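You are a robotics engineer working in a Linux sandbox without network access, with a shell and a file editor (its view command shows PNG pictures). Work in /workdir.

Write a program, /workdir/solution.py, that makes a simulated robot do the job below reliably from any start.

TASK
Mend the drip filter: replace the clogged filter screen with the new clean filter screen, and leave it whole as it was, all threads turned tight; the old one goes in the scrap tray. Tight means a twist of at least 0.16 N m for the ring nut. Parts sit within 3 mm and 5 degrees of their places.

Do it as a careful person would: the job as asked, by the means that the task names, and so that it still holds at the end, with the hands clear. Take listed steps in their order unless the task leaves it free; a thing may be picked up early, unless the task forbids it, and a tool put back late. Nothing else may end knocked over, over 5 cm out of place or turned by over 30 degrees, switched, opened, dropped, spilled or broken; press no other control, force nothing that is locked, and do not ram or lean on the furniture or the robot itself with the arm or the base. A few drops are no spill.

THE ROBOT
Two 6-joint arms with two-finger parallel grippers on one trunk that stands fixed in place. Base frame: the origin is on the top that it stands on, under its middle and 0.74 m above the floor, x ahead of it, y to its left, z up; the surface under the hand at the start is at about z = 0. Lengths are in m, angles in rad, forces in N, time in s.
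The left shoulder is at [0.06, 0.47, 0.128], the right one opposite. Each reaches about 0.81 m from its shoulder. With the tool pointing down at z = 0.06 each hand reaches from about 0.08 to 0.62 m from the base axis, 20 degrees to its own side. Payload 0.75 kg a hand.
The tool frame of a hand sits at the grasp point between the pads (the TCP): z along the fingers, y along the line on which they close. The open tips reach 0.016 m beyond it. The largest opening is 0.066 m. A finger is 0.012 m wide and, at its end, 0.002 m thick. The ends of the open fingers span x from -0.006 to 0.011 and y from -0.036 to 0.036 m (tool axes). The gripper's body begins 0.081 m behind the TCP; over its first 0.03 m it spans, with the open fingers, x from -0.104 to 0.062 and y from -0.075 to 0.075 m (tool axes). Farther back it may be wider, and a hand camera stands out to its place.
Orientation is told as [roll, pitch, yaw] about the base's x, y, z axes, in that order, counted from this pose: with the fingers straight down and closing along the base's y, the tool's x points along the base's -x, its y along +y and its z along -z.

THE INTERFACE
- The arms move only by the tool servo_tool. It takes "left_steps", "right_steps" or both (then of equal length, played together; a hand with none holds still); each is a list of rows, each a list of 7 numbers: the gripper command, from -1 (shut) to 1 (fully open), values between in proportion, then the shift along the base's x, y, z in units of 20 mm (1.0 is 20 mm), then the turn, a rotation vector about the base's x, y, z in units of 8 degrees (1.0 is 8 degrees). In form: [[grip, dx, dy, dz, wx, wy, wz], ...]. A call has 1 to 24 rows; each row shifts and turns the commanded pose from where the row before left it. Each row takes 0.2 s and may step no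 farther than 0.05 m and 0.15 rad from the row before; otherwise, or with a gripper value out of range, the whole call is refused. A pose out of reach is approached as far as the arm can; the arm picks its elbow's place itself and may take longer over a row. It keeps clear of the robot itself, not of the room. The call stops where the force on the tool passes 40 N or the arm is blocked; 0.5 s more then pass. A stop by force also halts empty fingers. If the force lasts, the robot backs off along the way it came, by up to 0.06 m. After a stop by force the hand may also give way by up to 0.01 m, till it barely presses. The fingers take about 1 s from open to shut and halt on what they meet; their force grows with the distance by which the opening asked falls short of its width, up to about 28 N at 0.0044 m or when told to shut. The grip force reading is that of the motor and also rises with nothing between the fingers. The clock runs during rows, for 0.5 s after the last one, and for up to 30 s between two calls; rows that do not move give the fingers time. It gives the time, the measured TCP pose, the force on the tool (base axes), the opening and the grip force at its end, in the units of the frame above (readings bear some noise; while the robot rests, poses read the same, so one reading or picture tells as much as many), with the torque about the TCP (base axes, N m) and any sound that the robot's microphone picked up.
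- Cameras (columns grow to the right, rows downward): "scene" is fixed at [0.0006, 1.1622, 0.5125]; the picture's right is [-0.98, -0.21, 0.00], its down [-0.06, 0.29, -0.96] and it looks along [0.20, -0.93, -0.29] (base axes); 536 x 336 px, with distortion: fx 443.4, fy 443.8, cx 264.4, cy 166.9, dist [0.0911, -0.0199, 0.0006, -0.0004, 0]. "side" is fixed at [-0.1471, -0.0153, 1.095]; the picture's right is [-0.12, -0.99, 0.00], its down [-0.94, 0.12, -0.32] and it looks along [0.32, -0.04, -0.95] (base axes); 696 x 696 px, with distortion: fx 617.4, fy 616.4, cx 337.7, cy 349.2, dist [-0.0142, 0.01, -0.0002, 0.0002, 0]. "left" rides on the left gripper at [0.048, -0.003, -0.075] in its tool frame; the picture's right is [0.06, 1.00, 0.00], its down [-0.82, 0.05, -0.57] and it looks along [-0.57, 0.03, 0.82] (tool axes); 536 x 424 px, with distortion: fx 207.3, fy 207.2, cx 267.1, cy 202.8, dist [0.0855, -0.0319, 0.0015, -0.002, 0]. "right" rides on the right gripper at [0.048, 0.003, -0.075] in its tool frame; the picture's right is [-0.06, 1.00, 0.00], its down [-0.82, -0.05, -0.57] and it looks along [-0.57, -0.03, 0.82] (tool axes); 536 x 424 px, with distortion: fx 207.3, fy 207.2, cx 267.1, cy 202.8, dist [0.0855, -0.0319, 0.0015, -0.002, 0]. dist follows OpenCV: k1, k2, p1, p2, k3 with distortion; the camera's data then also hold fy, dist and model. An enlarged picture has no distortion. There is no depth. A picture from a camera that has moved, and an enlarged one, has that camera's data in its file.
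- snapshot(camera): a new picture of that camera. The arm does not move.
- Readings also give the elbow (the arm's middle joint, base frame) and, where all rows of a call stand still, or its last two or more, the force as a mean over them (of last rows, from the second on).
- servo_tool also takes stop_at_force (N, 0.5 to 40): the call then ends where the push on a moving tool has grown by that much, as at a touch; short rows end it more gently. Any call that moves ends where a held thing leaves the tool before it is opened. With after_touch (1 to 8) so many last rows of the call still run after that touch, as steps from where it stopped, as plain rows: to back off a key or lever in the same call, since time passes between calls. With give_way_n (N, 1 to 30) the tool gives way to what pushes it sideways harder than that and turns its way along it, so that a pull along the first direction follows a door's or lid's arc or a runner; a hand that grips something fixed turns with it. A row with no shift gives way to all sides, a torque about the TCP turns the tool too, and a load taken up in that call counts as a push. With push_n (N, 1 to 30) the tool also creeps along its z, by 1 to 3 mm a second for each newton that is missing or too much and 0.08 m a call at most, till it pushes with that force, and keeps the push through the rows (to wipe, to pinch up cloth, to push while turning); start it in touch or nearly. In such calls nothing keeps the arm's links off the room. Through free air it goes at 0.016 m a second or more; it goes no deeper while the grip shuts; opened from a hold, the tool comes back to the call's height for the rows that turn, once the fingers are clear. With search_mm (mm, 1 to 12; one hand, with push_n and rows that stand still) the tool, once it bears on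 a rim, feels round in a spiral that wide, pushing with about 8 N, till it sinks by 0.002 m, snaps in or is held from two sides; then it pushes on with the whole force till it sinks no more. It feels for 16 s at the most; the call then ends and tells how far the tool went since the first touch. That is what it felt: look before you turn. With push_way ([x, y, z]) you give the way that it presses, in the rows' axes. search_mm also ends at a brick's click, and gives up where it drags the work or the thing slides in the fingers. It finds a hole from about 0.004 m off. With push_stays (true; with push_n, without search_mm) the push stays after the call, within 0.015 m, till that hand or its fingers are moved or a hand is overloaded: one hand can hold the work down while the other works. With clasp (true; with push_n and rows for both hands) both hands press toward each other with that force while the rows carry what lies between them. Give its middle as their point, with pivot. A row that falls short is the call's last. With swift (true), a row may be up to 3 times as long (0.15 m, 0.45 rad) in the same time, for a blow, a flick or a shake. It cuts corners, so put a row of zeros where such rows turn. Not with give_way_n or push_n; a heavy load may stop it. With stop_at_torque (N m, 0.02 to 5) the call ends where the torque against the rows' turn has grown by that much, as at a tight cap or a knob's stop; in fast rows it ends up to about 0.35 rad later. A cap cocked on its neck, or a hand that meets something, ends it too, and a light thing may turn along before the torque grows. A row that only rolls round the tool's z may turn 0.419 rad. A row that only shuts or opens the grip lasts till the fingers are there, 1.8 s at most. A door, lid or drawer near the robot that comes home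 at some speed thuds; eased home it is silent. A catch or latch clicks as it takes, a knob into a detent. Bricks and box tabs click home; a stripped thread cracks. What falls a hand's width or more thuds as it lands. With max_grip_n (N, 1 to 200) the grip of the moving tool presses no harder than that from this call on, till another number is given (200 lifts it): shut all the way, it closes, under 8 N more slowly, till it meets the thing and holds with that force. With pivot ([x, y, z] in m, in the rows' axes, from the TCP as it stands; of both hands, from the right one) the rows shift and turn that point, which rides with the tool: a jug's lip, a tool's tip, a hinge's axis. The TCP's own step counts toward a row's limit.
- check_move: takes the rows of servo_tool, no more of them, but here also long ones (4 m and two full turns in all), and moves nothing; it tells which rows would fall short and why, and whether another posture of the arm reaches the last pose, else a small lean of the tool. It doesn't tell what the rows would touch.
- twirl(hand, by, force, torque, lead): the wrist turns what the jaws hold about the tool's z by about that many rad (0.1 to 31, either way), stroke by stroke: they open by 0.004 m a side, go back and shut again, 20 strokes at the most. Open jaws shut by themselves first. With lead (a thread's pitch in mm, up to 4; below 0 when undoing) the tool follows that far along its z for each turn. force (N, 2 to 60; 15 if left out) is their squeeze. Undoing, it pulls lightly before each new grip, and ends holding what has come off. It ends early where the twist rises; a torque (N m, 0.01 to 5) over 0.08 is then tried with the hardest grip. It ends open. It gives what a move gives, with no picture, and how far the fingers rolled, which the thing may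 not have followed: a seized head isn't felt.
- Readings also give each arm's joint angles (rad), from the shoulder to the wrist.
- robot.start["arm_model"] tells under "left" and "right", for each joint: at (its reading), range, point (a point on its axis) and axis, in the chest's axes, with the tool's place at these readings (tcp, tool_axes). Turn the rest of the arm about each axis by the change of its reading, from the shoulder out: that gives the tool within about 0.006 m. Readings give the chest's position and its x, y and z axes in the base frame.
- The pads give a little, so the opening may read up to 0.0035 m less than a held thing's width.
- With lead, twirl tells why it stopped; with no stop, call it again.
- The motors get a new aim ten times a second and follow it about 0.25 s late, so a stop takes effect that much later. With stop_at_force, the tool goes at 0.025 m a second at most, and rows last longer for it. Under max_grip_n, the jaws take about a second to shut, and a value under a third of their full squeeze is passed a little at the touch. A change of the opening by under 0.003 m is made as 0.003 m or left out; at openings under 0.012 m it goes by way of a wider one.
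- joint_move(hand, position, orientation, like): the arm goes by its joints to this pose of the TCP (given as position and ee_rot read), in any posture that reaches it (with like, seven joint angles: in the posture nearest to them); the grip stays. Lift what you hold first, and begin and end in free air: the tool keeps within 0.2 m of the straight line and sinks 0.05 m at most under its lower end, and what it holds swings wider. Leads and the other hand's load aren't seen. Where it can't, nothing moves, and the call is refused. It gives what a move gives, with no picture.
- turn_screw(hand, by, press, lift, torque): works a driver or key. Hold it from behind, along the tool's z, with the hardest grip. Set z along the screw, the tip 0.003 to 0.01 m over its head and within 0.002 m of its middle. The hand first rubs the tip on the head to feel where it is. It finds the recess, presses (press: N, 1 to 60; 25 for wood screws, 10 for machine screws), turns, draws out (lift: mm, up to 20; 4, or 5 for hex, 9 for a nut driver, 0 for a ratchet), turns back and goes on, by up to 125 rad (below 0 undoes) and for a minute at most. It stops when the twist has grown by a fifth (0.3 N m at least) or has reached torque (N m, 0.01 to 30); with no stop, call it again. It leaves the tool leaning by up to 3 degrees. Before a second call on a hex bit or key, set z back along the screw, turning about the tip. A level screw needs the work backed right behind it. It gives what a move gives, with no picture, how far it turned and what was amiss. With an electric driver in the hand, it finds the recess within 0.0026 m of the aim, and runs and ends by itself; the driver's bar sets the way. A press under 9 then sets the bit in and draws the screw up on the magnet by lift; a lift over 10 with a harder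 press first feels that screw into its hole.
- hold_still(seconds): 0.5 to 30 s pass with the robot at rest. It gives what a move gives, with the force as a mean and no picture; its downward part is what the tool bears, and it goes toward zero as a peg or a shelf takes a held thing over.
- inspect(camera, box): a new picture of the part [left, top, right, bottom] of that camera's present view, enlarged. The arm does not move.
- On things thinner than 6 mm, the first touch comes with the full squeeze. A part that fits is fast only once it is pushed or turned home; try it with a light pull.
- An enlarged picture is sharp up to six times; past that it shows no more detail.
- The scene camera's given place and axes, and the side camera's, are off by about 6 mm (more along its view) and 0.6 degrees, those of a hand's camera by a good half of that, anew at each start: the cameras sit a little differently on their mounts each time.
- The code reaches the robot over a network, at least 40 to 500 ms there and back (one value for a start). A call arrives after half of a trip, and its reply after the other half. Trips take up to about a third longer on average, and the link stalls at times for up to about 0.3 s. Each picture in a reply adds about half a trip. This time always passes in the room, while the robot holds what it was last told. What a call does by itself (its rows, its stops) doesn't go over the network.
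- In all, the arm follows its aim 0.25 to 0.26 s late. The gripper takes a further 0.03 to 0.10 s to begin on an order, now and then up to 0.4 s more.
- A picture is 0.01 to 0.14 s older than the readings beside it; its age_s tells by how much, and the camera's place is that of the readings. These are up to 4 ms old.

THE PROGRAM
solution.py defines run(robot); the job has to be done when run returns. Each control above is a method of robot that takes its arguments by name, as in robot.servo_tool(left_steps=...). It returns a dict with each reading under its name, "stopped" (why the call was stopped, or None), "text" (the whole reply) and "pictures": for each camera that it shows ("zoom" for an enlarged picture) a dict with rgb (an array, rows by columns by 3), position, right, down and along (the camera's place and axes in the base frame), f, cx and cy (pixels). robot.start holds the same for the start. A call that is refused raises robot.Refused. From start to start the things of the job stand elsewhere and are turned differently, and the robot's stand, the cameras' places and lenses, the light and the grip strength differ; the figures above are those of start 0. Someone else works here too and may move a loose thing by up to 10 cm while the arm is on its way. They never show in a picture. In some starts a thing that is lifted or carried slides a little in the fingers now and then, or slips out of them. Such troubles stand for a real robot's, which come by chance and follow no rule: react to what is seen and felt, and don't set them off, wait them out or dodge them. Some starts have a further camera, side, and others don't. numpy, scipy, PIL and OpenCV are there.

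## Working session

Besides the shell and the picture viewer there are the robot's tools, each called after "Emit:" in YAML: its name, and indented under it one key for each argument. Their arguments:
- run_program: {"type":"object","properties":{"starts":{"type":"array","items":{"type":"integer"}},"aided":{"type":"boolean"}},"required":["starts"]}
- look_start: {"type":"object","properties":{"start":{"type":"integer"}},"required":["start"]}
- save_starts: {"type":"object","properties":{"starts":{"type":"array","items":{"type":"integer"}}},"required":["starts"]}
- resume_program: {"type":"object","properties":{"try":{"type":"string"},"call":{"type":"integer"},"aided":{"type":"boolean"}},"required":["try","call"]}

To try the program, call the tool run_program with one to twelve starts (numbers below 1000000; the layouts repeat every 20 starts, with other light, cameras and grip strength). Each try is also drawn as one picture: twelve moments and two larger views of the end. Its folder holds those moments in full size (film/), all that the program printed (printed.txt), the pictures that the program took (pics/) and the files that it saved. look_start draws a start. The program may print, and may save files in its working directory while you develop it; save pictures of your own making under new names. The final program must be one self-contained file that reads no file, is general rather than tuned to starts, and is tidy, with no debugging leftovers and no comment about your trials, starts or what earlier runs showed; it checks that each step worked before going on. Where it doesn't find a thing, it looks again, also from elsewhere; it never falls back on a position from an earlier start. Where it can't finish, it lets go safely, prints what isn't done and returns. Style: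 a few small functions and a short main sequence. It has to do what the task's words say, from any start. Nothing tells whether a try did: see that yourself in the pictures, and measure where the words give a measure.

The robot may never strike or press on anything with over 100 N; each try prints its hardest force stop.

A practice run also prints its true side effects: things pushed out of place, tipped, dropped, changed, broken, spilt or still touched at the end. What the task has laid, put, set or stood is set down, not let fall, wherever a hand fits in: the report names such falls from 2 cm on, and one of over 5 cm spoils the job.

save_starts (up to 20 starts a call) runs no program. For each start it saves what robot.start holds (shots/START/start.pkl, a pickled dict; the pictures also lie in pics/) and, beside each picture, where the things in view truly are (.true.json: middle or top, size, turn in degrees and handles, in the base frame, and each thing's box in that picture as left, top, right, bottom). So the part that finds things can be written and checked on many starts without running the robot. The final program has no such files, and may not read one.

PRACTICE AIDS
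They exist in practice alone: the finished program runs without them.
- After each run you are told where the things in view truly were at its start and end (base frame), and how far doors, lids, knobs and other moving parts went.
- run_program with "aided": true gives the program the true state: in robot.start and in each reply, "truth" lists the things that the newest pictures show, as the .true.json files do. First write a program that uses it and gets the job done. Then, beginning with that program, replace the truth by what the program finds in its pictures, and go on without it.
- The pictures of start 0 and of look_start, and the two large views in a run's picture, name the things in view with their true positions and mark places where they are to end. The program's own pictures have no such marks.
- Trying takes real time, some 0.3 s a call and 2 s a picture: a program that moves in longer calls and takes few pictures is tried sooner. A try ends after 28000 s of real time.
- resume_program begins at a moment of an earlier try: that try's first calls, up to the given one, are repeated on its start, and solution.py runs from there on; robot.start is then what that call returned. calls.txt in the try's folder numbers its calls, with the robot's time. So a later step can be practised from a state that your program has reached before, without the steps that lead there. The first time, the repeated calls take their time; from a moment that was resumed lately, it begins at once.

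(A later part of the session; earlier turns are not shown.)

```bash
cd /workdir && cat src/a_geo.py src/b_vis.py src/b0_const.py src/c_fit.py src/d_arm.py
```

```text
import itertools
from contextlib import contextmanager
from dataclasses import dataclass

import cv2
import numpy as np
from numpy.linalg import inv, norm
from scipy import ndimage
from scipy.optimize import least_squares
from scipy.spatial.transform import Rotation

UP = np.array([0.0, 0.0, 1.0])
DOWN = np.diag([-1.0, 1.0, -1.0])


def rot(vector):
    return Rotation.from_rotvec(vector).as_matrix()


def rotvec(matrix):
    return Rotation.from_matrix(matrix).as_rotvec()


def unit(v):
    return v / np.maximum(norm(v, axis=-1, keepdims=True), 1e-9)


def pose(position=(0, 0, 0), rotation=np.eye(3)):
    T = np.eye(4)
    T[:3, :3], T[:3, 3] = rotation, position
    return T


def apply(T, points):
    return np.asarray(points) @ T[:3, :3].T + T[:3, 3]


def raised(T, height):
    return pose(height * UP) @ T


def pointing(yaw=0.0, tilt=0.0):
    return rot([0, 0, yaw]) @ rot([0, -tilt, 0]) @ DOWN


def swing(a, b):
    """The shortest rotation vector that turns the unit vector a into b."""
    axis = np.cross(a, b)
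    return unit(axis) * np.arctan2(norm(axis), a @ b)


def camera_pose(picture):
    axes = np.c_[picture["right"], picture["down"], picture["along"]]
    return pose(picture["position"], Rotation.from_matrix(axes).as_matrix())


class View:
    """A picture, the pose T of its camera, and maps of how red, blue, dark or bare each pixel is."""

    def __init__(self, picture, T, arm=None, reading=None):
        self.T, self.arm, self.reading = T, arm, reading
        self.focal = np.array([picture["f"], picture.get("fy", picture["f"])])
        self.centre = np.array([picture["cx"], picture["cy"]])
        self.lens = np.array(picture.get("dist", np.zeros(5)), float)
        rgb = np.asarray(picture["rgb"], np.float32)
        r, g, b = cv2.split(rgb)
        self.light = rgb.mean(-1)
        self.dark = np.log(280 / (self.light + 25))
        self.red = np.clip((r - g) / (3 * self.light + 40) / 0.35, 0, 1)
        self.blue = np.clip((b - r) / (3 * self.light + 40) / 0.3, 0, 1)
        smooth = np.log(cv2.GaussianBlur(rgb, (0, 0), 1) + 5)
        hue = smooth[..., ::2] - smooth[..., 1:2]
        greenish = (hue.max(-1) < -0.05) & (self.light > 60)
        hue -= np.median(hue[greenish], axis=0) if greenish.any() else 0
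        self.table = (np.clip(2 - norm(hue, axis=-1) / 0.07, 0, 1) * (self.light > 50)).astype(np.float32)
        self.metal = (np.clip(hue[..., 1] / 0.15, 0, 1) * (hue[..., 0] < hue[..., 1] + 0.03) * (self.light > 60))

    def pixels(self, points, T=None):
        T = self.T if T is None else T
        q = (np.asarray(points) - T[:3, 3]) @ T[:3, :3]
        x, y = np.moveaxis(q[..., :2] / np.maximum(q[..., 2:], 1e-3), -1, 0)
        k1, k2, p1, p2, k3 = self.lens
        r = np.minimum(x * x + y * y, 3.2)
        gain = 1 + r * (k1 + r * (k2 + r * k3))
        bent = [x * gain + 2 * p1 * x * y + p2 * (r + 2 * x * x), y * gain + 2 * p2 * x * y + p1 * (r + 2 * y * y)]
        return np.stack(bent, -1) * self.focal + self.centre

    def sample(self, image, points):
        uv = np.moveaxis(self.pixels(points)[..., ::-1], -1, 0)
        return ndimage.map_coordinates(image, uv, np.float32, order=1)

    def at_height(self, pixels, z):
        K = np.array([[self.focal[0], 0, self.centre[0]], [0, self.focal[1], self.centre[1]], [0, 0, 1]])
        flat = cv2.undistortPoints(np.asarray(pixels, float).reshape(-1, 1, 2), K, self.lens)[:, 0]
        rays = np.c_[flat, np.ones(len(flat))] @ self.T[:3, :3].T
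        return self.T[:3, 3] + rays * (z - self.T[2, 3]) / np.minimum(rays[:, 2:], -0.05)


def grid(centre, half, step):
    ticks = np.arange(-half, half + step / 2, step)
    return np.stack(np.meshgrid(ticks, ticks, [0], indexing="ij"), -1)[:, :, 0] + centre


def circle(radius, z=0.0, count=32):
    angles = np.arange(count) * 2 * np.pi / count
    return np.c_[radius * np.cos(angles), radius * np.sin(angles), np.full(count, z)]


def peaks(image, width, least, most):
    """Row and column of the strongest local maxima."""
    found = np.argwhere((image == ndimage.maximum_filter(image, width)) & (image > least))
    return found[np.argsort(-image[tuple(found.T)])[:most]]


def band(radius, bottom, top):
    return np.r_[circle(radius, bottom), circle(radius, top)]


SCREWS = np.array([(i * x, j * y, z) for x, y, z in ((0.037, 0.105, 0.0185), (0.026, 0.06, 0.0255))
                   for i in (-1, 1) for j in (-1, 1)])
SCREEN = [band(0.012, 0, 0.008), band(0.012, 0.077, 0.085)]
NUT = [band(0.029, 0, 0.02)]
TRAY = [np.array(list(itertools.product((-0.055, 0.055), (-0.065, 0.065), (0, 0.028))))]
FINGERS = [np.array([(x, side * y, z) for x, y, z in ((-0.0061, 0.033, -0.02), (-0.0002, 0.033, 0.0144), (0.0092, 0.033, 0.0144),
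            (0.0092, 0.0354, 0.0144), (0.0144, 0.0405, -0.006), (0.005, 0.04, -0.02))]) for side in (-1, 1)]
BODY = np.array(list(itertools.product(np.linspace(-0.108, 0.066, 8), np.linspace(-0.075, 0.075, 7), (-0.078, -0.115, -0.15))))
FINGER_SIDES = np.array([(0.004, side * (0.04 + 0.4 * (0.016 - z)), z) for side in (-1, 0, 1) for z in (0.016, -0.01, -0.035, -0.06)])
PAD = 0.004
GAZE = np.array([-0.11, 0, 0.99])
SHAKE = np.array([0.012, 0.027, -0.024, 0.018, -0.0054, 0.012])
SOCKET, COLLAR, NUT_TIGHT, NUT_LOOSE, BOWL_SEAT, TRAY_FLOOR = 0.078, 0.092, 0.074, 0.083, 0.086, 0.004
PITCH, TWIST = 0.003, 0.55
CELL, TALLEST = 0.005, 0.27
YAWS = np.radians(np.arange(-180, 180, 15))
TILTS = np.arange(-0.1, 0.55, 0.1)
STRIPS = (0.27, 0.2), (0.22, -0.1), (0.16, -0.38)


def outline(view, solids, T):
    """Points on the outline of convex solids at the pose T, and the way out at each, in the solids' frame."""
    eye = apply(inv(T), view.T[:3, 3])
    points, outward = [], []
    for solid in solids:
        flat = view.pixels(apply(T, solid)).astype(np.float32)
        hull = cv2.convexHull(flat, returnPoints=False)[:, 0]
        hull = np.r_[hull, hull[0]]
        run = np.r_[0, np.cumsum(norm(np.diff(flat[hull], axis=0), axis=1) + 1e-6)]
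        edge, share = np.divmod(np.interp((np.arange(56) + 0.5) / 56 * run[-1], run, np.arange(len(hull))), 1)
        start, along = solid[hull][edge.astype(int)], np.diff(solid[hull], axis=0)[edge.astype(int)]
        here = start + share[:, None] * along
        across = unit(np.cross(along, here - eye))
        points.append(here)
        outward.append(across * np.sign((across * (here - solid.mean(0))).sum(1, keepdims=True)))
    points = np.concatenate(points)
    pixel = norm(points - eye, axis=1, keepdims=True) / view.focal[0]
    return points, np.concatenate(outward) * pixel


def fit(view, shade, solids, T, spread, pivot=(0, 0, 0)):
    """The pose near T at which the solids' outline lies on edges of the map `shade`, and how much of it does.

    `spread` tells how far off T may be: turns about the pivot, then shifts, along T's own axes."""
    spread, pivot, rng = np.asarray(spread, float), np.asarray(pivot, float), np.random.default_rng(0)

    def moved(x):
        R = rot(x[:3] * spread[:3])
        return T @ pose(pivot + x[3:] * spread[3:] - R @ pivot, R)

    x, scatter = np.zeros(6), np.eye(6)
    for _ in range(7):
        points, outward = outline(view, solids, moved(x))
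        trials = rng.multivariate_normal(x, scatter, 250)
        turns, shifts = rot(trials[:, :3] * spread[:3]).transpose(0, 2, 1), trials[:, None, 3:] * spread[3:]
        centres = view.pixels(apply(T, (points - pivot) @ turns + pivot + shifts))
        blur = np.clip(0.3 * norm(centres.std(0), axis=1).mean(), 0.7, 12)
        soft = cv2.GaussianBlur(shade, (0, 0), blur)
        inside, outside = (view.sample(soft, apply(T, (points + side * blur * outward - pivot) @ turns + pivot + shifts))
                           for side in (-1, 1))
        score = np.clip(inside - outside, -0.2, 0.5).mean(1)
        best = trials[np.argsort(-score * np.exp(-0.02 * (trials ** 2).sum(1)))[:25]]
        x, scatter = best.mean(0), 0.85 * np.cov(best.T) + 0.15 * scatter
    for reach in (4, 3, 2):
        points, outward = outline(view, solids, moved(x))
        steps = np.linspace(-reach - 2, reach + 2, 8 * reach + 17)
        profile = view.sample(shade, apply(moved(x), points[:, None] + outward[:, None] * steps[:, None]))
        fall = -ndimage.gaussian_filter1d(profile, 3, order=1)[:, 8:-8] * 10
        strength = np.clip(fall.max(1) / 0.25 - 0.3, 0, 1)
        crest = np.maximum(fall - 0.8 * fall.max(1, keepdims=True), 1e-9)
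        offset = crest @ steps[8:-8] / crest.sum(1)
        seen, normal = apply(moved(x), points + outward * offset[:, None]), outward @ moved(x)[:3, :3].T

        def misses(x):
            return ((apply(moved(x), points) - seen) * normal).sum(1) / (normal ** 2).sum(1)

        for _ in range(3):
            weight = np.sqrt(strength / (1 + (misses(x) / 0.7) ** 2))
            x = least_squares(lambda x: np.r_[weight * misses(x), x], x).x
    return moved(x), np.mean(strength * (abs(misses(x)) < 1))


def match_screws(view, board, turn):
    """Dark dots that lie as the board's screws do: (screws, dots, the board's pose by them), or None."""
    ground = grid(board[:3, 3] + 0.021 * UP, 0.17, 0.0007)
    dark = cv2.GaussianBlur(view.sample(view.dark, ground), (0, 0), 0.8)
    around = cv2.circle(np.zeros((19, 19), np.uint8), (9, 9), 8, 1)
    core = cv2.erode(dark, cv2.getStructuringElement(cv2.MORPH_ELLIPSE, (5, 5)))
    dots = ground[tuple(peaks(cv2.GaussianBlur(core - cv2.dilate(dark, around), (0, 0), 1), 9, 0.07, 25).T)]
    screws = apply(board, SCREWS)
    want, have = screws[:, :2] @ [1, 1j], dots[:, :2] @ [1, 1j]
    middle, best, found = board[:2, 3] @ [1, 1j], 3, None
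    for (a, b), (i, j) in itertools.product(itertools.combinations(range(8), 2), itertools.permutations(range(len(dots)), 2)):
        k = (have[i] - have[j]) / (want[a] - want[b])
        shift = (middle - want[a]) * k + have[i] - middle
        if abs(abs(k) - 1) > 0.15 or abs(np.angle(k)) > turn or abs(shift) > 0.06:
            continue
        gaps = abs(((want - want[a]) * k + have[i])[:, None] - have)
        score = np.clip(1 - (gaps.min(1) / 0.008) ** 2, 0, 1).sum()
        if score > best:
            hit = gaps.min(1) < 0.008
            there = pose([shift.real, shift.imag, 0]) @ board @ pose(rotation=rot(np.angle(k) * UP))
            best, found = score, (screws[hit], dots[gaps.argmin(1)[hit]], there)
    return found


def dot_centre(view, point):
    """The exact middle of the screw head near `point`, or None if it isn't in plain view."""
    for _ in range(3):
        offsets = grid(np.zeros(3), 0.0065, 0.0002)
        light, radius = view.sample(view.light, point + offsets), norm(offsets, axis=-1)
        rim, plane = (radius > 0.005) & (radius < 0.0063), offsets + UP
        light = light / np.maximum(plane @ np.linalg.lstsq(plane[rim], light[rim], rcond=None)[0], 1)
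        depth = 1 - np.median(light[radius < 0.002])
        if depth < 0.15 or light[rim].std() > 0.3 * depth or light[rim].min() <= 0:
            return None
        weight = np.clip(((1 - light) / depth - 0.3) / 0.4, 0, 1) * (radius < 0.0052)
        point = point + np.tensordot(weight, offsets, 2) / weight.sum()
    return point


def align(view, points, seen):
    """Moves the view's camera so that `points` appear where `seen` now do; gives the worst miss in pixels."""
    pixels, start = view.pixels(seen), view.T

    def misses(x):
        T = start @ pose(x[3:] * 0.1, rot(x[:3] * 0.3))
        return np.r_[(view.pixels(points, T) - pixels).ravel() / 0.2, x]

    x = least_squares(misses, np.zeros(6), loss="soft_l1").x
    view.T = start @ pose(x[3:] * 0.1, rot(x[:3] * 0.3))
    return norm(view.pixels(points) - pixels, axis=1).max()


def fix_on_board(view, board):
    """Puts the view's camera where the board's screws say that it is; False if too few of them show."""
    match, before = match_screws(view, board, 0.25), view.T
    if match and len(match[0]) >= 5:
        align(view, *match[:2])
        for _ in range(2):
            pairs = [(screw, dot_centre(view, screw)) for screw in apply(board, SCREWS)]
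            pairs = [(screw, dot) for screw, dot in pairs if dot is not None and norm(screw - dot) < 0.003]
            miss = align(view, *np.swapaxes(pairs, 0, 1)) if len(pairs) >= 5 else np.inf
        if miss < 1 and norm(rotvec(view.T[:3, :3] @ before[:3, :3].T)) < 0.25:
            return True
    view.T = before
    return False


class Trouble(Exception):
    """A step didn't come out as it should."""


class Arm:
    """One arm with its camera. Poses are true ones; `error` takes the motors' readings to them."""

    def __init__(self, robot, side):
        self.robot, self.side, self.sign = robot, side, 1 if side == "left" else -1
        self.reply, self.grip, self.error = robot.start, 1.0, np.eye(4)
        self.aim = self.reading()  # what the arm will read once friction lets it follow its command
        self.home = pose([0.28, 0.45 * self.sign, 0.32], pointing())
        self.load = self.hold = None  # the part in the fingers, and the tool's pose in that part's frame
        model, picture = robot.start["arm_model"][side], robot.start["pictures"][side]
        shoulder, elbow, wrist = np.array(model["point"])[[1, 3, 5]]
        self.shoulder = shoulder + robot.start["chest position"]
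        self.links = norm(elbow - shoulder), norm(wrist - elbow), norm(model["tcp"] - wrist)
        self.camera = View(picture, inv(self.aim) @ camera_pose(picture))  # its pose is in the tool's frame

    def read(self, name):
        return self.reply[f"{self.side}_{name}"]

    def reading(self):
        return pose(self.read("position"), Rotation.from_euler("xyz", self.read("ee_rot")).as_matrix() @ DOWN)

    def true(self, reading=None):
        reading = self.reading() if reading is None else reading
        return pose(reading[:3, 3] + self.error[:3, 3], self.error[:3, :3] @ reading[:3, :3])

    def as_read(self, T):
        return pose(T[:3, 3] - self.error[:3, 3], self.error[:3, :3].T @ T[:3, :3])

    def learn(self, view):
        """Takes the error of the readings from a view whose true place is known."""
        T = view.T @ inv(self.camera.T)
        self.error = pose(T[:3, 3] - view.reading[:3, 3], T[:3, :3] @ view.reading[:3, :3].T)

    def calibrate(self, views):
        """Finds how the camera sits on its mount from the open fingers in some views."""
        shifts = []
        for view in views:
            tool = view.T @ inv(self.camera.T)
            shifts.append((inv(tool) @ fit(view, view.dark, FINGERS, tool, [0, 0, 0, 0.005, 0.005, 0.005])[0])[:3, 3])
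        self.camera.T = pose(-np.median(shifts, axis=0)) @ self.camera.T

    def look(self, points=None):
        """A view from the hand's camera, enlarged round `points` if these are given."""
        T = self.true() @ self.camera.T
        if points is None:
            picture = self.robot.snapshot(camera=self.side)["pictures"][self.side]
        else:
            pixels, size = self.camera.pixels(points, T), np.array(self.camera.light.shape[::-1])
            half = size * np.clip((np.ptp(pixels, axis=0) / size).max() / 2 + 0.03, 0.12, 0.5)
            middle = np.clip((pixels.min(0) + pixels.max(0)) / 2, half, size - half)
            box = [int(v) for v in np.r_[middle - half, middle + half]]
            picture = self.robot.inspect(camera=self.side, box=box)["pictures"]["zoom"]
        return View(picture, T, self, self.reading())

    def joints(self, reading):
        """The six joints' axes, and a point on each."""
        (upper, fore, hand), z = self.links, reading[:3, 2]
        wrist = reading[:3, 3] - hand * z
        line = wrist - self.shoulder
        side = unit(np.cross(UP, line))
        along = rot(side * np.arccos(min((line @ line + fore ** 2 - upper ** 2) / (2 * norm(line) * fore), 1))) @ unit(line)
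        return (np.array([-UP, side, side, -along, unit(np.cross(along, z)), -z]),
                np.array([self.shoulder, self.shoulder, wrist - fore * along, wrist, wrist, wrist]))

    def strain(self, T):
        """How near the joints are to their limits at a pose: 1 is at a limit."""
        reading = self.as_read(T)
        axes, points = self.joints(reading)
        line = points[3] - self.shoulder
        roll, bend, twist = np.arccos(np.clip([axes[2] @ axes[4], axes[3] @ axes[5], axes[4] @ reading[:3, 1]], -1, 1))
        lean = np.arccos(unit(points[2] - self.shoulder)[2])
        return max(1 + (norm(line) - sum(self.links[:2]) + 0.008) / 0.2, 0.15 / norm(line[:2]), lean / 1.2,
                   roll / 1.9, abs(bend - 1.25) / 0.92, twist / 2.45)

    def path(self, start, end, step=0.03, turn=0.13):
        """Poses along the straight way, the wrist rolling within its range."""
        def coordinates(T):
            lean = swing(-UP, T[:3, 2])
            x, y, _ = (rot(-lean) @ T[:3, :3] @ DOWN)[:, 0]
            middle = -1.2 * self.sign
            return np.r_[T[:3, 3], lean[:2], (np.arctan2(y, x) - middle + np.pi) % (2 * np.pi) - np.pi + middle]

        a, b = coordinates(start), coordinates(end)
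        count = int(max(norm(b[:3] - a[:3]) / step, (norm(b[3:5] - a[3:5]) + abs(b[5] - a[5])) / turn)) + 2
        return [pose(c[:3], rot([c[3], c[4], 0]) @ pointing(c[5])) for c in np.linspace(a, b, count)]

    def move(self, T, step=0.03, shake=0.0, touching=False, **options):
        """Goes straight to T; False if something stopped it. A fading shake of the joints frees them of friction."""
        poses = self.path(self.aim, self.as_read(T), min(step, 0.02) if shake else step, 0.08 if shake else 0.13)
        self.aim = poses[-1]
        if shake:
            sizes = np.r_[0, np.full(len(poses) - 1, 0.5), np.linspace(shake, 0.2, int(18 * shake)), 0, 0]
            axes, points = self.joints(self.aim)
            shift, turn = SHAKE @ np.cross(axes, self.aim[:3, 3] - points), SHAKE @ axes
            poses = [pose(P[:3, 3] + size * shift, rot(size * turn) @ P[:3, :3]) for P, size in
                     zip(poses + [self.aim] * len(sizes), sizes * (-1) ** np.arange(len(sizes)))]
        rows = [[self.grip, *(b[:3, 3] - a[:3, 3]) / 0.02, *rotvec(b[:3, :3] @ a[:3, :3].T) / np.radians(8)]
                for a, b in zip(poses, poses[1:])]
        for first in range(0, len(rows), 24):
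            self.play(rows[first:first + 24], **options)
            if self.reply["stopped"]:
                break
        if self.reply["stopped"] or shake and not touching:
            self.aim = self.reading()
        return not self.reply["stopped"]

    def play(self, rows, **options):
        self.reply = self.robot.servo_tool(**{f"{self.side}_steps": np.array(rows, float).tolist()}, **options)

    def set_grip(self, grip, force=200):
        self.grip = grip
        self.play([[grip, 0, 0, 0, 0, 0, 0]], max_grip_n=force)

    def twist(self):
        """The clockwise torque that the wrist puts on what it holds."""
        return -self.reading()[:3, 2] @ self.read("torque")
```

```bash
cd /workdir && cat src/e_job.py src/f_steps.py
```

```text
@dataclass(eq=False)
class Part:
    """A loose thing. Its frame has z along its axis and its origin at the bottom."""
    name: str
    solids: list  # convex shapes that show in the colour map `shade`
    shade: str
    radius: float
    top: float
    grip: float = 0.0  # height at which the fingers take it
    width: float = 0.0  # opening that the fingers read when they hold it
    sag: float = 0.0  # how far its origin drops against the grip once it hangs
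    pose: np.ndarray = None


def turns(T):
    return [T @ pose(rotation=rot(yaw * UP)) for yaw in YAWS]


def holding(height, tilt):
    """The tool's pose in the frame of a part that it holds at this height."""
    return pose(height * UP, pointing(0, tilt)) @ pose([-PAD, 0, 0])


def upright(T):
    return pose(T[:3, 3], rot(swing(T[:3, 2], UP)) @ T[:3, :3])


def at_level(T, z):
    return raised(T, z - T[2, 3])


def apart(A, B):
    return norm(A[:2, 3] - B[:2, 3])


class Bench:
    """What is known of the table, and the arms' ways over it."""

    def __init__(self, robot):
        self.arms = [Arm(robot, "left"), Arm(robot, "right")]
        self.bowl = Part("bowl", NUT, "blue", 0.03, 0.096, grip=0.05, width=0.038, sag=0.011)
        self.old = Part("clogged screen", SCREEN, "red", 0.012, 0.085, grip=0.06, width=0.023)
        self.new = Part("clean screen", SCREEN, "red", 0.012, 0.085, grip=0.052, width=0.023)
        self.tray = Part("scrap tray", TRAY, "metal", 0.075, 0.028)
        self.board, self.cells = None, grid(np.array([0.25, 0, 0]), 0.55, CELL)
        self.random = np.random.default_rng(0)
        self.bare, self.heights = None, np.full(self.cells.shape[:2], TALLEST)

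    def on_filter(self, z):
        return raised(self.board, z)

    def clearance(self, arm, T, ignore=None):
        """The least room between the gripper at T, with its load, and everything else."""
        hanging = apply(inv(arm.hold), circle(arm.load.radius, 0, 6)) if arm.load not in (None, ignore) else np.zeros((0, 3))
        points = apply(T, np.r_[BODY, FINGER_SIDES, hanging])
        below = ndimage.map_coordinates(self.heights, ((points - self.cells[0, 0])[:, :2] / CELL).T, order=1, mode="nearest")
        below[:len(BODY)] = np.maximum(below[:len(BODY)], self.tray.top)
        for part in (self.bowl, self.old, self.new):
            if part.pose is not None and part not in (ignore, arm.load):
                near = norm((points - part.pose[:3, 3])[:, :2], axis=1) < part.radius + 0.02
                below[near] = np.maximum(below[near], apply(part.pose, part.top * UP)[2])
        x, y, z = points.T
        mast = np.hypot(x + 0.4 * np.maximum(z - 0.1, 0), y) - np.interp(z, [0.06, 0.13], [0.055, 0.028])
        return min((z - below).min(), mast.min())

    def cost(self, arm, way, part):
        """How awkward a series of tool poses is; 100 or more where it can't be done."""
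        total = 0.0
        for T in way:
            strain, room = arm.strain(T), self.clearance(arm, T, part)
            total += 2 * min(strain, 1) ** 12 + 2 * np.clip(1 - room / 0.025, 0, 1) ** 2 + 100 * (strain > 1 or room < 0)
            total += 4 * (1 + T[2, 2]) + 0.2 * (1 + T[0, 0])
            if self.board is not None and apart(T, self.board) < 0.06:
                u, v = arm.camera.pixels(apply(self.board, SCREWS), T @ arm.camera.T).T
                total += 0.1 * np.sum((abs(u - 268) > 255) | (v < 10) | (v > 165)) ** 2
        return total / len(way)

    def best(self, arm, ways, part=None):
        return min(((self.cost(arm, way, part), way) for way in ways), key=lambda pair: pair[0])

    def travel(self, arm, target):
        """Takes the hand to the target by the lowest way that has room; the other hand gets out of the way first."""
        other = self.arms[arm is self.arms[0]]
        if target is not arm.home and apart(other.true(), other.home) > 0.05:
            self.travel(other, other.home)
        start = arm.true(arm.aim)
        enough = min(0.025, self.clearance(arm, start) - 0.002, self.clearance(arm, target) - 0.002)
        routes = [[target]]
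        for level in max(start[2, 3], target[2, 3]) + np.array([0, 0.04, 0.08, 0.13]):
            up, over = at_level(start, level), at_level(target, level)
            routes += [[up, target], [over, target], [up, over, target],
                       [up, pose(over[:3, 3], up[:3, :3]), over, target], [up, pose(up[:3, 3], over[:3, :3]), over, target]]

        def room(route):
            poses = [T for a, b in zip([start] + route, route) for T in arm.path(a, b, 0.02, 0.2)[1:]]
            return min(enough, *(min(self.clearance(arm, T), 1.04 - arm.strain(T)) for T in poses))

        route = next((route for route in routes if room(route) >= enough), None) or max(routes, key=room)
        for T in route:
            if not arm.move(T, 0.02 if arm.load else 0.03):
                raise Trouble(f"the {arm.side} arm was stopped on its way: {arm.reply['stopped']}")

    def watch(self, point, arms=None, distance=0.3):
        """Takes a hand to where its camera has the point in plain view, and gives that arm."""
        def ways(arm):
            ahead = arm.camera.T[:3, 3] + distance * self.random.uniform(0.95, 1.1) * GAZE
            return [[pose(point - R @ ahead, R)] for R in itertools.starmap(pointing, itertools.product(YAWS, np.arange(-0.2, 0.7, 0.2)))]

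        (cost, way), arm = min(((self.best(arm, ways(arm)), arm) for arm in arms or self.arms), key=lambda pair: pair[0][0])
        if cost >= 100:
            raise Trouble("there is no place to look from")
        self.travel(arm, way[0])
        return arm

    def look(self, arm, need_board=False):
        """A view from the hand; where the board shows, it corrects the arm's readings."""
        view = arm.look()
        fixed = fix_on_board(view, self.board)
        if need_board and not fixed:
            view = arm.look(apply(self.board, SCREWS))
            fixed = fix_on_board(view, self.board)
        if fixed:
            arm.learn(view)
        elif need_board:
            raise Trouble("the filter's board isn't in view")
        return view

    def sweep(self):
        """Views of the whole table from both hands, from slightly different places each time."""
        views = []
        for arm in self.arms:
            if arm.true()[2, 3] < 0.3:
                self.travel(arm, arm.home)
        for x, tilt in STRIPS:
            for arm in self.arms:
                arm.move(pose([x, self.random.uniform(0.15, 0.2) * arm.sign, 0.32], pointing(0, tilt + self.random.uniform(-0.05, 0.05))))
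                views.append(arm.look())
        return views

    def sightings(self, part, views, level=0.0):
        """Poses at which the part may stand at this level, with how well each fits, the best first."""
        found, mark = [], part.solids[-1].mean(0)
        for view in views:
            shade = getattr(view, part.shade)
            colour = ndimage.gaussian_filter(view.sample(shade, self.cells + mark + level * UP), 0.5 * part.radius / CELL)
            around = ndimage.uniform_filter(view.sample(view.table, self.cells), int(0.2 / CELL))
            for cell in peaks(colour * np.clip(around / 0.4, 0, 1), 9, 0.2, 3):
                spread = [0.02, 0.02, 0.3 * (part is self.tray), *[0.004 + 0.1 * part.radius] * 2, 0.003]
                T, quality = fit(view, shade, part.solids, pose(self.cells[tuple(cell)] + level * UP), spread, mark)
                if view.sample(view.table, apply(at_level(upright(T), 0), circle(part.radius + 0.015 + level))).mean() > 0.25:
                    found.append((quality, T))
        return sorted(found, key=lambda pair: -pair[0])

    def spot(self, part, views):
        """Updates the part's pose from these views; False if they don't show it."""
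        others = [p for p in (self.bowl, self.old, self.new, self.tray) if p is not part and p.pose is not None]
        for quality, T in self.sightings(part, views):
            if quality > 0.4 and all(apart(T, other.pose) > other.radius + 0.01 for other in others):
                part.pose = upright(T)
                return True
        return False

    def search(self, part):
        """Looks for the part where it was last, then all over the table."""
        if part.pose is not None and self.spot(part, [self.look(self.watch(part.pose[:3, 3]))]):
            return
        if not self.spot(part, self.sweep()):
            raise Trouble(f"the {part.name} can't be found")

    def find_board(self, views):
        """Looks closely at each blue ring with both hands till one proves to have the board's screws round it."""
        for _, T in self.sightings(self.bowl, views, NUT_TIGHT)[:4]:
            self.board, fixes = pose(T[:3, 3] * [1, 1, 0]), []
            for arm in self.arms:
                view = self.watch(self.board[:3, 3], [arm], 0.42).look(apply(self.board, circle(0.13)))
                match = match_screws(view, self.board, np.pi / 2)
                if match and not fixes:
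                    self.board = match[2]
                if not fix_on_board(view, self.board):
                    break
                fixes.append(view)
            else:
                return self.anchor(fixes)
        self.board = None
        raise Trouble("the filter can't be found")

    def anchor(self, fixes):
        """Places the board in the base frame so that the hands' places by these views agree best with their readings."""
        ends = [[0, -0.1, 0], [0, 0.1, 0]]
        seen = np.concatenate([apply(view.T @ inv(view.arm.camera.T), ends) for view in fixes]) @ [1, 1j, 0]
        read = np.concatenate([apply(view.reading, ends) for view in fixes]) @ [1, 1j, 0]
        turn = np.angle(np.vdot(seen - seen.mean(), read - read.mean()))
        shift = read.mean() - seen.mean() * np.exp(1j * turn)
        change = pose([shift.real, shift.imag, 0], rot(turn * UP))
        self.board = change @ self.board
        for view in fixes:
            view.T = change @ view.T
            view.arm.learn(view)

    def survey(self):
        """Finds the filter, the tray and the clean screen, where the table is bare, and how high the rest may be."""
        views = self.sweep()
        for arm in self.arms:
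            arm.calibrate([view for view in views if view.arm is arm])
        self.find_board(views)
        for view in views:
            view.T = view.arm.true(view.reading) @ view.arm.camera.T
        self.bowl.pose, self.old.pose = self.on_filter(NUT_TIGHT), self.on_filter(SOCKET)
        for part in (self.tray, self.new):
            if not self.spot(part, views):
                self.search(part)
        self.bare = np.max([view.sample(view.table, self.cells) for view in views], axis=0) > 0.5
        across, along = abs(apply(inv(self.board), self.cells)[..., :2]).transpose(2, 0, 1)
        known = (across < 0.08) & (along < 0.16) | (norm(self.cells - self.tray.pose[:3, 3], axis=-1) < 0.11)
        slopes = np.minimum(1.5 * CELL * ndimage.distance_transform_edt(~self.bare & ~known), TALLEST)
        board = np.select([(across < 0.04) & (along < 0.04), (across < 0.03) & (along < 0.14), (across < 0.06) & (along < 0.13)],
                          [COLLAR, 0.065, 0.028])
        self.heights = np.maximum(ndimage.maximum_filter(slopes, 5), board)

    def free_spots(self, arm):
        """Bare places within the arm's reach, near the filter but well away from the loose things."""
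        def distance(point):
            return norm((self.cells - point)[..., :2], axis=-1)

        room = CELL * ndimage.distance_transform_edt(self.bare)
        merit = 10 - 3 * distance(self.board[:3, 3]) - 8 * np.maximum(distance(arm.shoulder) - 0.48, 0)
        for part in (self.bowl, self.old, self.new, self.tray):
            if part is not arm.load and apart(part.pose, self.board) > 0.02:
                room = np.minimum(room, distance(part.pose[:3, 3]) - part.radius - 0.02)
                merit += 4 * np.minimum(distance(part.pose[:3, 3]) - part.radius, 0.15)
        merit = (merit + 15 * np.minimum(room, 0.07)) * (room > 0.045) * (distance(self.board[:3, 3]) > 0.11)
        return [pose(self.cells[tuple(cell)]) for cell in peaks(merit + 1e-6 * self.cells[..., 0], 13, 1, 4)]


class Job(Bench):
    """The steps of the repair."""

    def fitted(self, part):
        return apart(part.pose, self.board) < 0.015 and part.pose[2, 3] > 0.05

    def track(self, arm, part):
        """Measures anew, from close by, the pose of a part that isn't held."""
        fitted = self.fitted(part)
        view = self.look(arm, need_board=fitted)
        spread = [0.02, 0.02, 0, 0.002, 0.002, 0.005] if fitted else [0.025, 0.025, 0, 0.006, 0.006, 0.008]
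        for again in (False, True):
            if again and (fitted or not self.spot(part, [view])):
                break
            T, quality = fit(view, getattr(view, part.shade), part.solids[-1:] if fitted else part.solids, upright(part.pose), spread)
            if quality > 0.35:
                part.pose = T
                return
        raise Trouble(f"the {part.name} isn't where it was")

    def check_load(self, arm, need_board=False):
        """Makes sure that the part is still in the fingers, and measures how it sits there."""
        part = arm.load
        if abs(arm.read("width") - part.width) > 0.005:
            raise Trouble(f"the {part.name} isn't in the fingers")
        view = self.look(arm, need_board)
        between = apply(arm.hold, [PAD, 0, 0]) * UP
        T, quality = fit(view, getattr(view, part.shade), part.solids, arm.true() @ inv(arm.hold),
                         [0.01, 0.06, 0, 0.001, 0.001, 0.005], between)
        if quality < 0.3:
            raise Trouble(f"the {part.name} can't be made out in the fingers")
        arm.hold = inv(T) @ arm.true()
        return T

    def plan(self, part, goal, lift):
        """The arm and the grasp that serve best both to take the part and, by one of the ways `goal` lists, to put it."""
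        options = []
        for arm, tilt in itertools.product(self.arms, TILTS):
            hold = holding(part.grip, tilt)
            taking, way = self.best(arm, [[P @ hold, raised(P, lift) @ hold] for P in turns(upright(part.pose))], part)
            putting = self.best(arm, goal(arm, raised(hold, part.sag)), part)[0] if taking < 50 else 100
            options.append((taking + putting, arm, way[0] @ inv(hold), hold))
        cost, arm, part.pose, hold = min(options, key=lambda option: option[0])
        if cost > 30:
            raise Trouble(f"the {part.name} is out of reach")
        return arm, hold

    def pick(self, part, goal):
        """Takes the part and lifts it clear; gives the arm that holds it."""
        for arm in self.arms:
            if arm.load is part:
                return arm
        if not self.fitted(part):
            self.search(part)
        hover = part.top - part.grip + 0.04
        lift = 0.118 if part is self.bowl and self.fitted(part) else hover
        arm, hold = self.plan(part, goal, lift)
        planned = part.pose
        self.travel(arm, raised(planned @ hold, hover))
        self.track(arm, part)
        if apart(part.pose, planned) > 0.035:
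            raise Trouble(f"the {part.name} has moved")
        part.pose = pose(part.pose[:3, 3], planned[:3, :3])
        arm.move(raised(part.pose @ hold, hover - 0.01), shake=0.6)
        for attempt in range(5):
            self.track(arm, part)
            miss = apply(inv(part.pose @ hold), arm.true()[:3, 3])
            if norm(miss[:2]) < 0.0015 and abs(miss[2]) < 0.004 or attempt == 4:
                break
            arm.move(part.pose @ hold, 0.012, shake=0.8)
        if norm(miss[:2]) > 0.004:
            raise Trouble(f"the fingers won't settle round the {part.name}")
        arm.set_grip(-1)
        arm.load, arm.hold = part, raised(hold, part.sag)
        if abs(arm.read("width") - part.width) < 0.005:
            arm.move(raised(part.pose @ hold, 0.02), 0.005, shake=0.4, touching=True)
            if arm.aim[2, 3] - arm.reading()[2, 3] > 0.011:
                raise Trouble(f"the {part.name} is stuck")
            arm.move(raised(part.pose @ hold, lift), 0.01, shake=0.4)
        self.check_load(arm)
        return arm

    def let_go(self, arm, grip=1.0):
        """Opens the fingers and lifts them clear."""
        part, arm.load = arm.load, None
        arm.set_grip(grip)
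        arm.move(raised(arm.true(), part.top - part.grip + 0.04), 0.01)
        if grip < 1:
            arm.set_grip(1.0)

    def to_table(self, arm, hold):
        return [[raised(P, 0.04) @ hold, P @ hold] for spot in self.free_spots(arm) for P in turns(spot)]

    def stand(self, arm):
        """Stands the held part on a bare place, lowering it till the table takes it."""
        part = arm.load
        place = self.best(arm, self.to_table(arm, arm.hold), part)[1][1] @ inv(arm.hold)
        self.travel(arm, raised(place, 0.04) @ arm.hold)
        self.check_load(arm)
        arm.move(raised(place, 0.02 - part.sag) @ arm.hold, shake=0.6)
        for depth in (0.004, 0.01, 0.016, 0.022, 0.028):
            arm.move(raised(place, -part.sag - depth) @ arm.hold, 0.005, shake=0.4, touching=True)
            if arm.reading()[2, 3] - arm.aim[2, 3] > 0.005:
                break
        else:
            raise Trouble(f"the {part.name} doesn't meet the table")
        part.pose = place
        self.let_go(arm)
        self.track(arm, part)

    def seat(self, part, level, gates):
        """Brings the part over the filter, lines it up at each (height, slack) of `gates`, and lowers it to `level`."""
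        def ways(arm, hold):
            return [[raised(P, gates[0][0]) @ hold, raised(P, gates[1][0]) @ hold] for P in turns(self.on_filter(level))]

        arm = self.pick(part, ways)
        place = at_level(self.best(arm, ways(arm, arm.hold), part)[1][0] @ inv(arm.hold), level)
        self.travel(arm, raised(place, gates[0][0]) @ arm.hold)
        for attempt in range(5):
            for height, slack in gates[min(attempt, 1):]:
                self.line_up(arm, raised(place, height), slack)
            arm.move(raised(place, -0.003) @ arm.hold, 0.004, shake=0.5, touching=True)
            self.look(arm, need_board=True)
            if (arm.true() @ inv(arm.hold))[2, 3] < level + 0.004:
                part.pose = raised(place, 0.008 * (part is self.bowl))
                self.let_go(arm)
                return self.track(arm, part)
            arm.move(raised(place, gates[1][0]) @ arm.hold, 0.008, shake=0.6)
        raise Trouble(f"the {part.name} won't go in")

    def line_up(self, arm, goal, slack):
        """Moves the held part till its lower end is within `slack` of the goal."""
        for _ in range(10):
            miss = inv(goal) @ self.check_load(arm, need_board=True)
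            if norm(miss[:2, 3]) < slack and abs(miss[2, 3]) < 0.005 and norm(miss[:2, 2]) < 0.03:
                return
            arm.move(goal @ arm.hold, 0.01, shake=1)
            slack *= 1.1
        raise Trouble(f"the {arm.load.name} won't settle over the filter")

    def nut_height(self, arm):
        view = self.look(arm, need_board=True)
        T, quality = fit(view, view.blue, NUT, self.on_filter(0.079), [0.01, 0.01, 0, 0.0005, 0.0005, 0.005])
        if quality < 0.3:
            raise Trouble("the ring nut isn't on the filter")
        self.bowl.pose = self.on_filter(T[2, 3])
        return T[2, 3]

    @contextmanager
    def round_bowl(self):
        """Brings a hand's open fingers round the bowl, and away afterwards.

        Gives the arm and, for both ends of half a turn, the hand's pose and the error of its readings there."""
        def ways(arm):
            return [[pose(self.board[:3, 3] + 0.14 * UP, pointing(yaw + turn)) @ pose([-0.001, 0, 0]) for turn in (0, 3.1)]
                    for yaw in YAWS if -2.3 < yaw + 1.2 * arm.sign < -0.8]

        (_, way), arm = min(((self.best(arm, ways(arm), self.bowl), arm) for arm in self.arms), key=lambda pair: pair[0][0])
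        above = self.best(arm, [[P @ holding(0.215, tilt)] for P in turns(self.board) for tilt in TILTS])[1][0]
        self.travel(arm, above)
        for _ in range(2):
            self.look(arm, need_board=True)
            arm.move(above, shake=0.6)
        ends = {}
        for T in way[::-arm.sign]:
            for _ in range(2):
                arm.move(T, 0.012, shake=0.6)
                self.look(arm, need_board=True)
            ends[T is way[1]] = T, arm.error
        try:
            yield arm, (ends[False], ends[True])
        finally:
            arm.set_grip(1.0)
            self.go_to_end(arm, ends[arm.sign > 0], 0.14)
            arm.move(above, 0.012)

    def go_to_end(self, arm, end, z, **how):
        arm.error = end[1]
        return arm.move(at_level(end[0], z), **how)

    def stroke(self, arm, start, end, z, rise, **stop):
        """Grips the nut, whose lower face is at z, and turns it from one end of the stroke to the other."""
        self.go_to_end(arm, start, z + 0.024, step=0.01)
        self.go_to_end(arm, start, z + 0.024, shake=0.6)
        arm.set_grip(-1)
        if not 0.054 < arm.read("width") < 0.061:
            raise Trouble("the fingers missed the ring nut")
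        return self.go_to_end(arm, end, z + 0.024 + rise, **stop)

    def undo_nut(self):
        with self.round_bowl() as (arm, (first, last)):
            for _ in range(3):
                z = self.nut_height(arm)
                for _ in range(int(max(NUT_LOOSE - z, 0) / (PITCH / 2)) + 2):
                    self.stroke(arm, first, last, min(z, NUT_LOOSE), PITCH / 2)
                    arm.set_grip(1.0)
                    z += PITCH / 2
                self.go_to_end(arm, last, 0.14, step=0.01)
                if self.nut_height(arm) > NUT_LOOSE - 0.001:
                    return
        raise Trouble("the ring nut won't come undone")

    def take_off_bowl(self):
        self.stand(self.pick(self.bowl, self.to_table))

    def to_tray(self, arm, hold):
        """Ways to lay a screen in the tray: its low end meets the floor aslant, and it swivels flat in the fingers."""
        ways, grip = [], hold[2, 3]
        for P, side in itertools.product(turns(at_level(self.tray.pose, TRAY_FLOOR + 0.008)), (-1, 1)):
            low = P @ pose([-0.04 * side, 0, 0], rot([0, 0.65 * side, 0]))
            flat = pose(apply(P, [(grip - 0.04) * side, 0, 0.012]) - apply(low, grip * UP)) @ low
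            ways.append([raised(low, 0.05) @ hold, low @ hold, flat @ hold])
        return ways

    def scrap_old_screen(self):
        arm = self.pick(self.old, self.to_tray)
        if not self.spot(self.tray, [self.look(self.watch(self.tray.pose[:3, 3], [arm]))]):
            raise Trouble("the scrap tray isn't where it was")
        self.check_load(arm)
        over, low, flat = self.best(arm, self.to_tray(arm, arm.hold), self.old)[1]
        self.travel(arm, over)
        arm.move(raised(low, 0.015), 0.01, shake=0.5)
        arm.move(low, 0.005)
        arm.set_grip(-1, 5)
        arm.move(flat, 0.004)
        self.let_go(arm, 0.3)
        self.old.pose = pose(self.tray.pose[:3, 3], rot([np.pi / 2, 0, 0]))
        view = self.look(self.watch(self.tray.pose[:3, 3], [arm]))
        inside = view.sample(view.red, apply(self.tray.pose, grid(0.016 * UP, 0.055, 0.001)))
        if not self.spot(self.tray, [view]) or (inside > 0.35).sum() < 100:
            raise Trouble("the clogged screen isn't in the tray")

    def fit_new_screen(self):
        self.seat(self.new, SOCKET, [(0.04, 0.003), (0.024, 0.0008)])
        miss = apply(inv(self.on_filter(SOCKET)) @ self.new.pose, self.new.top * UP) - self.new.top * UP
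        if norm(miss[:2]) > 0.004 or abs(miss[2]) > 0.003:
            raise Trouble("the clean screen doesn't sit straight in its socket")

    def put_back_bowl(self):
        self.seat(self.bowl, BOWL_SEAT - 0.012, [(0.116, 0.002), (0.03, 0.001)])
        if abs(self.bowl.pose[2, 3] - NUT_LOOSE) > 0.003:
            raise Trouble("the ring nut doesn't lie on its thread")

    def snug(self, arm):
        """Turns on in small steps till the twist is well above what is asked; False if it doesn't get there."""
        for _ in range(18):
            arm.move(arm.true(arm.aim) @ pose(rotation=rot(0.03 * UP)))
            if arm.twist() > TWIST:
                return True
        return False

    def tighten_nut(self):
        with self.round_bowl() as (arm, (last, first)):
            z = self.nut_height(arm)
            for _ in range(12):
                tight = not self.stroke(arm, first, last, max(z, NUT_TIGHT), -PITCH / 2, stop_at_torque=0.25) and self.snug(arm)
                arm.set_grip(1.0)
                z -= PITCH / 2
                if tight:
                    arm.move(raised(arm.true(), 0.04), 0.01)
                    self.go_to_end(arm, first, 0.14)
                    if self.nut_height(arm) < NUT_TIGHT + 0.0015:
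                        return
                    break
        raise Trouble("the ring nut isn't down and tight")

    def recover(self):
        """After trouble: a hand that has lost its part opens and rises."""
        for arm in self.arms:
            if arm.load and abs(arm.read("width") - arm.load.width) > 0.005:
                self.let_go(arm)

    def attempt(self, step):
        for _ in range(3):
            try:
                step()
                return True
            except Trouble as trouble:
                print(f"Trouble: {trouble}.")
                self.recover()
        return False

    def withdraw(self):
        for arm in self.arms:
            if arm.load:
                self.attempt(lambda: self.stand(arm))
            self.attempt(lambda: self.travel(arm, arm.home))


def run(robot):
    job = Job(robot)
    steps = [job.survey, job.undo_nut, job.take_off_bowl, job.scrap_old_screen, job.fit_new_screen, job.put_back_bowl, job.tighten_nut]
    while steps and job.attempt(steps[0]):
        steps.pop(0)
    job.withdraw()
    print("Not done: " + ", ".join(step.__name__.replace("_", " ") for step in steps) if steps else "The filter is mended.")
```

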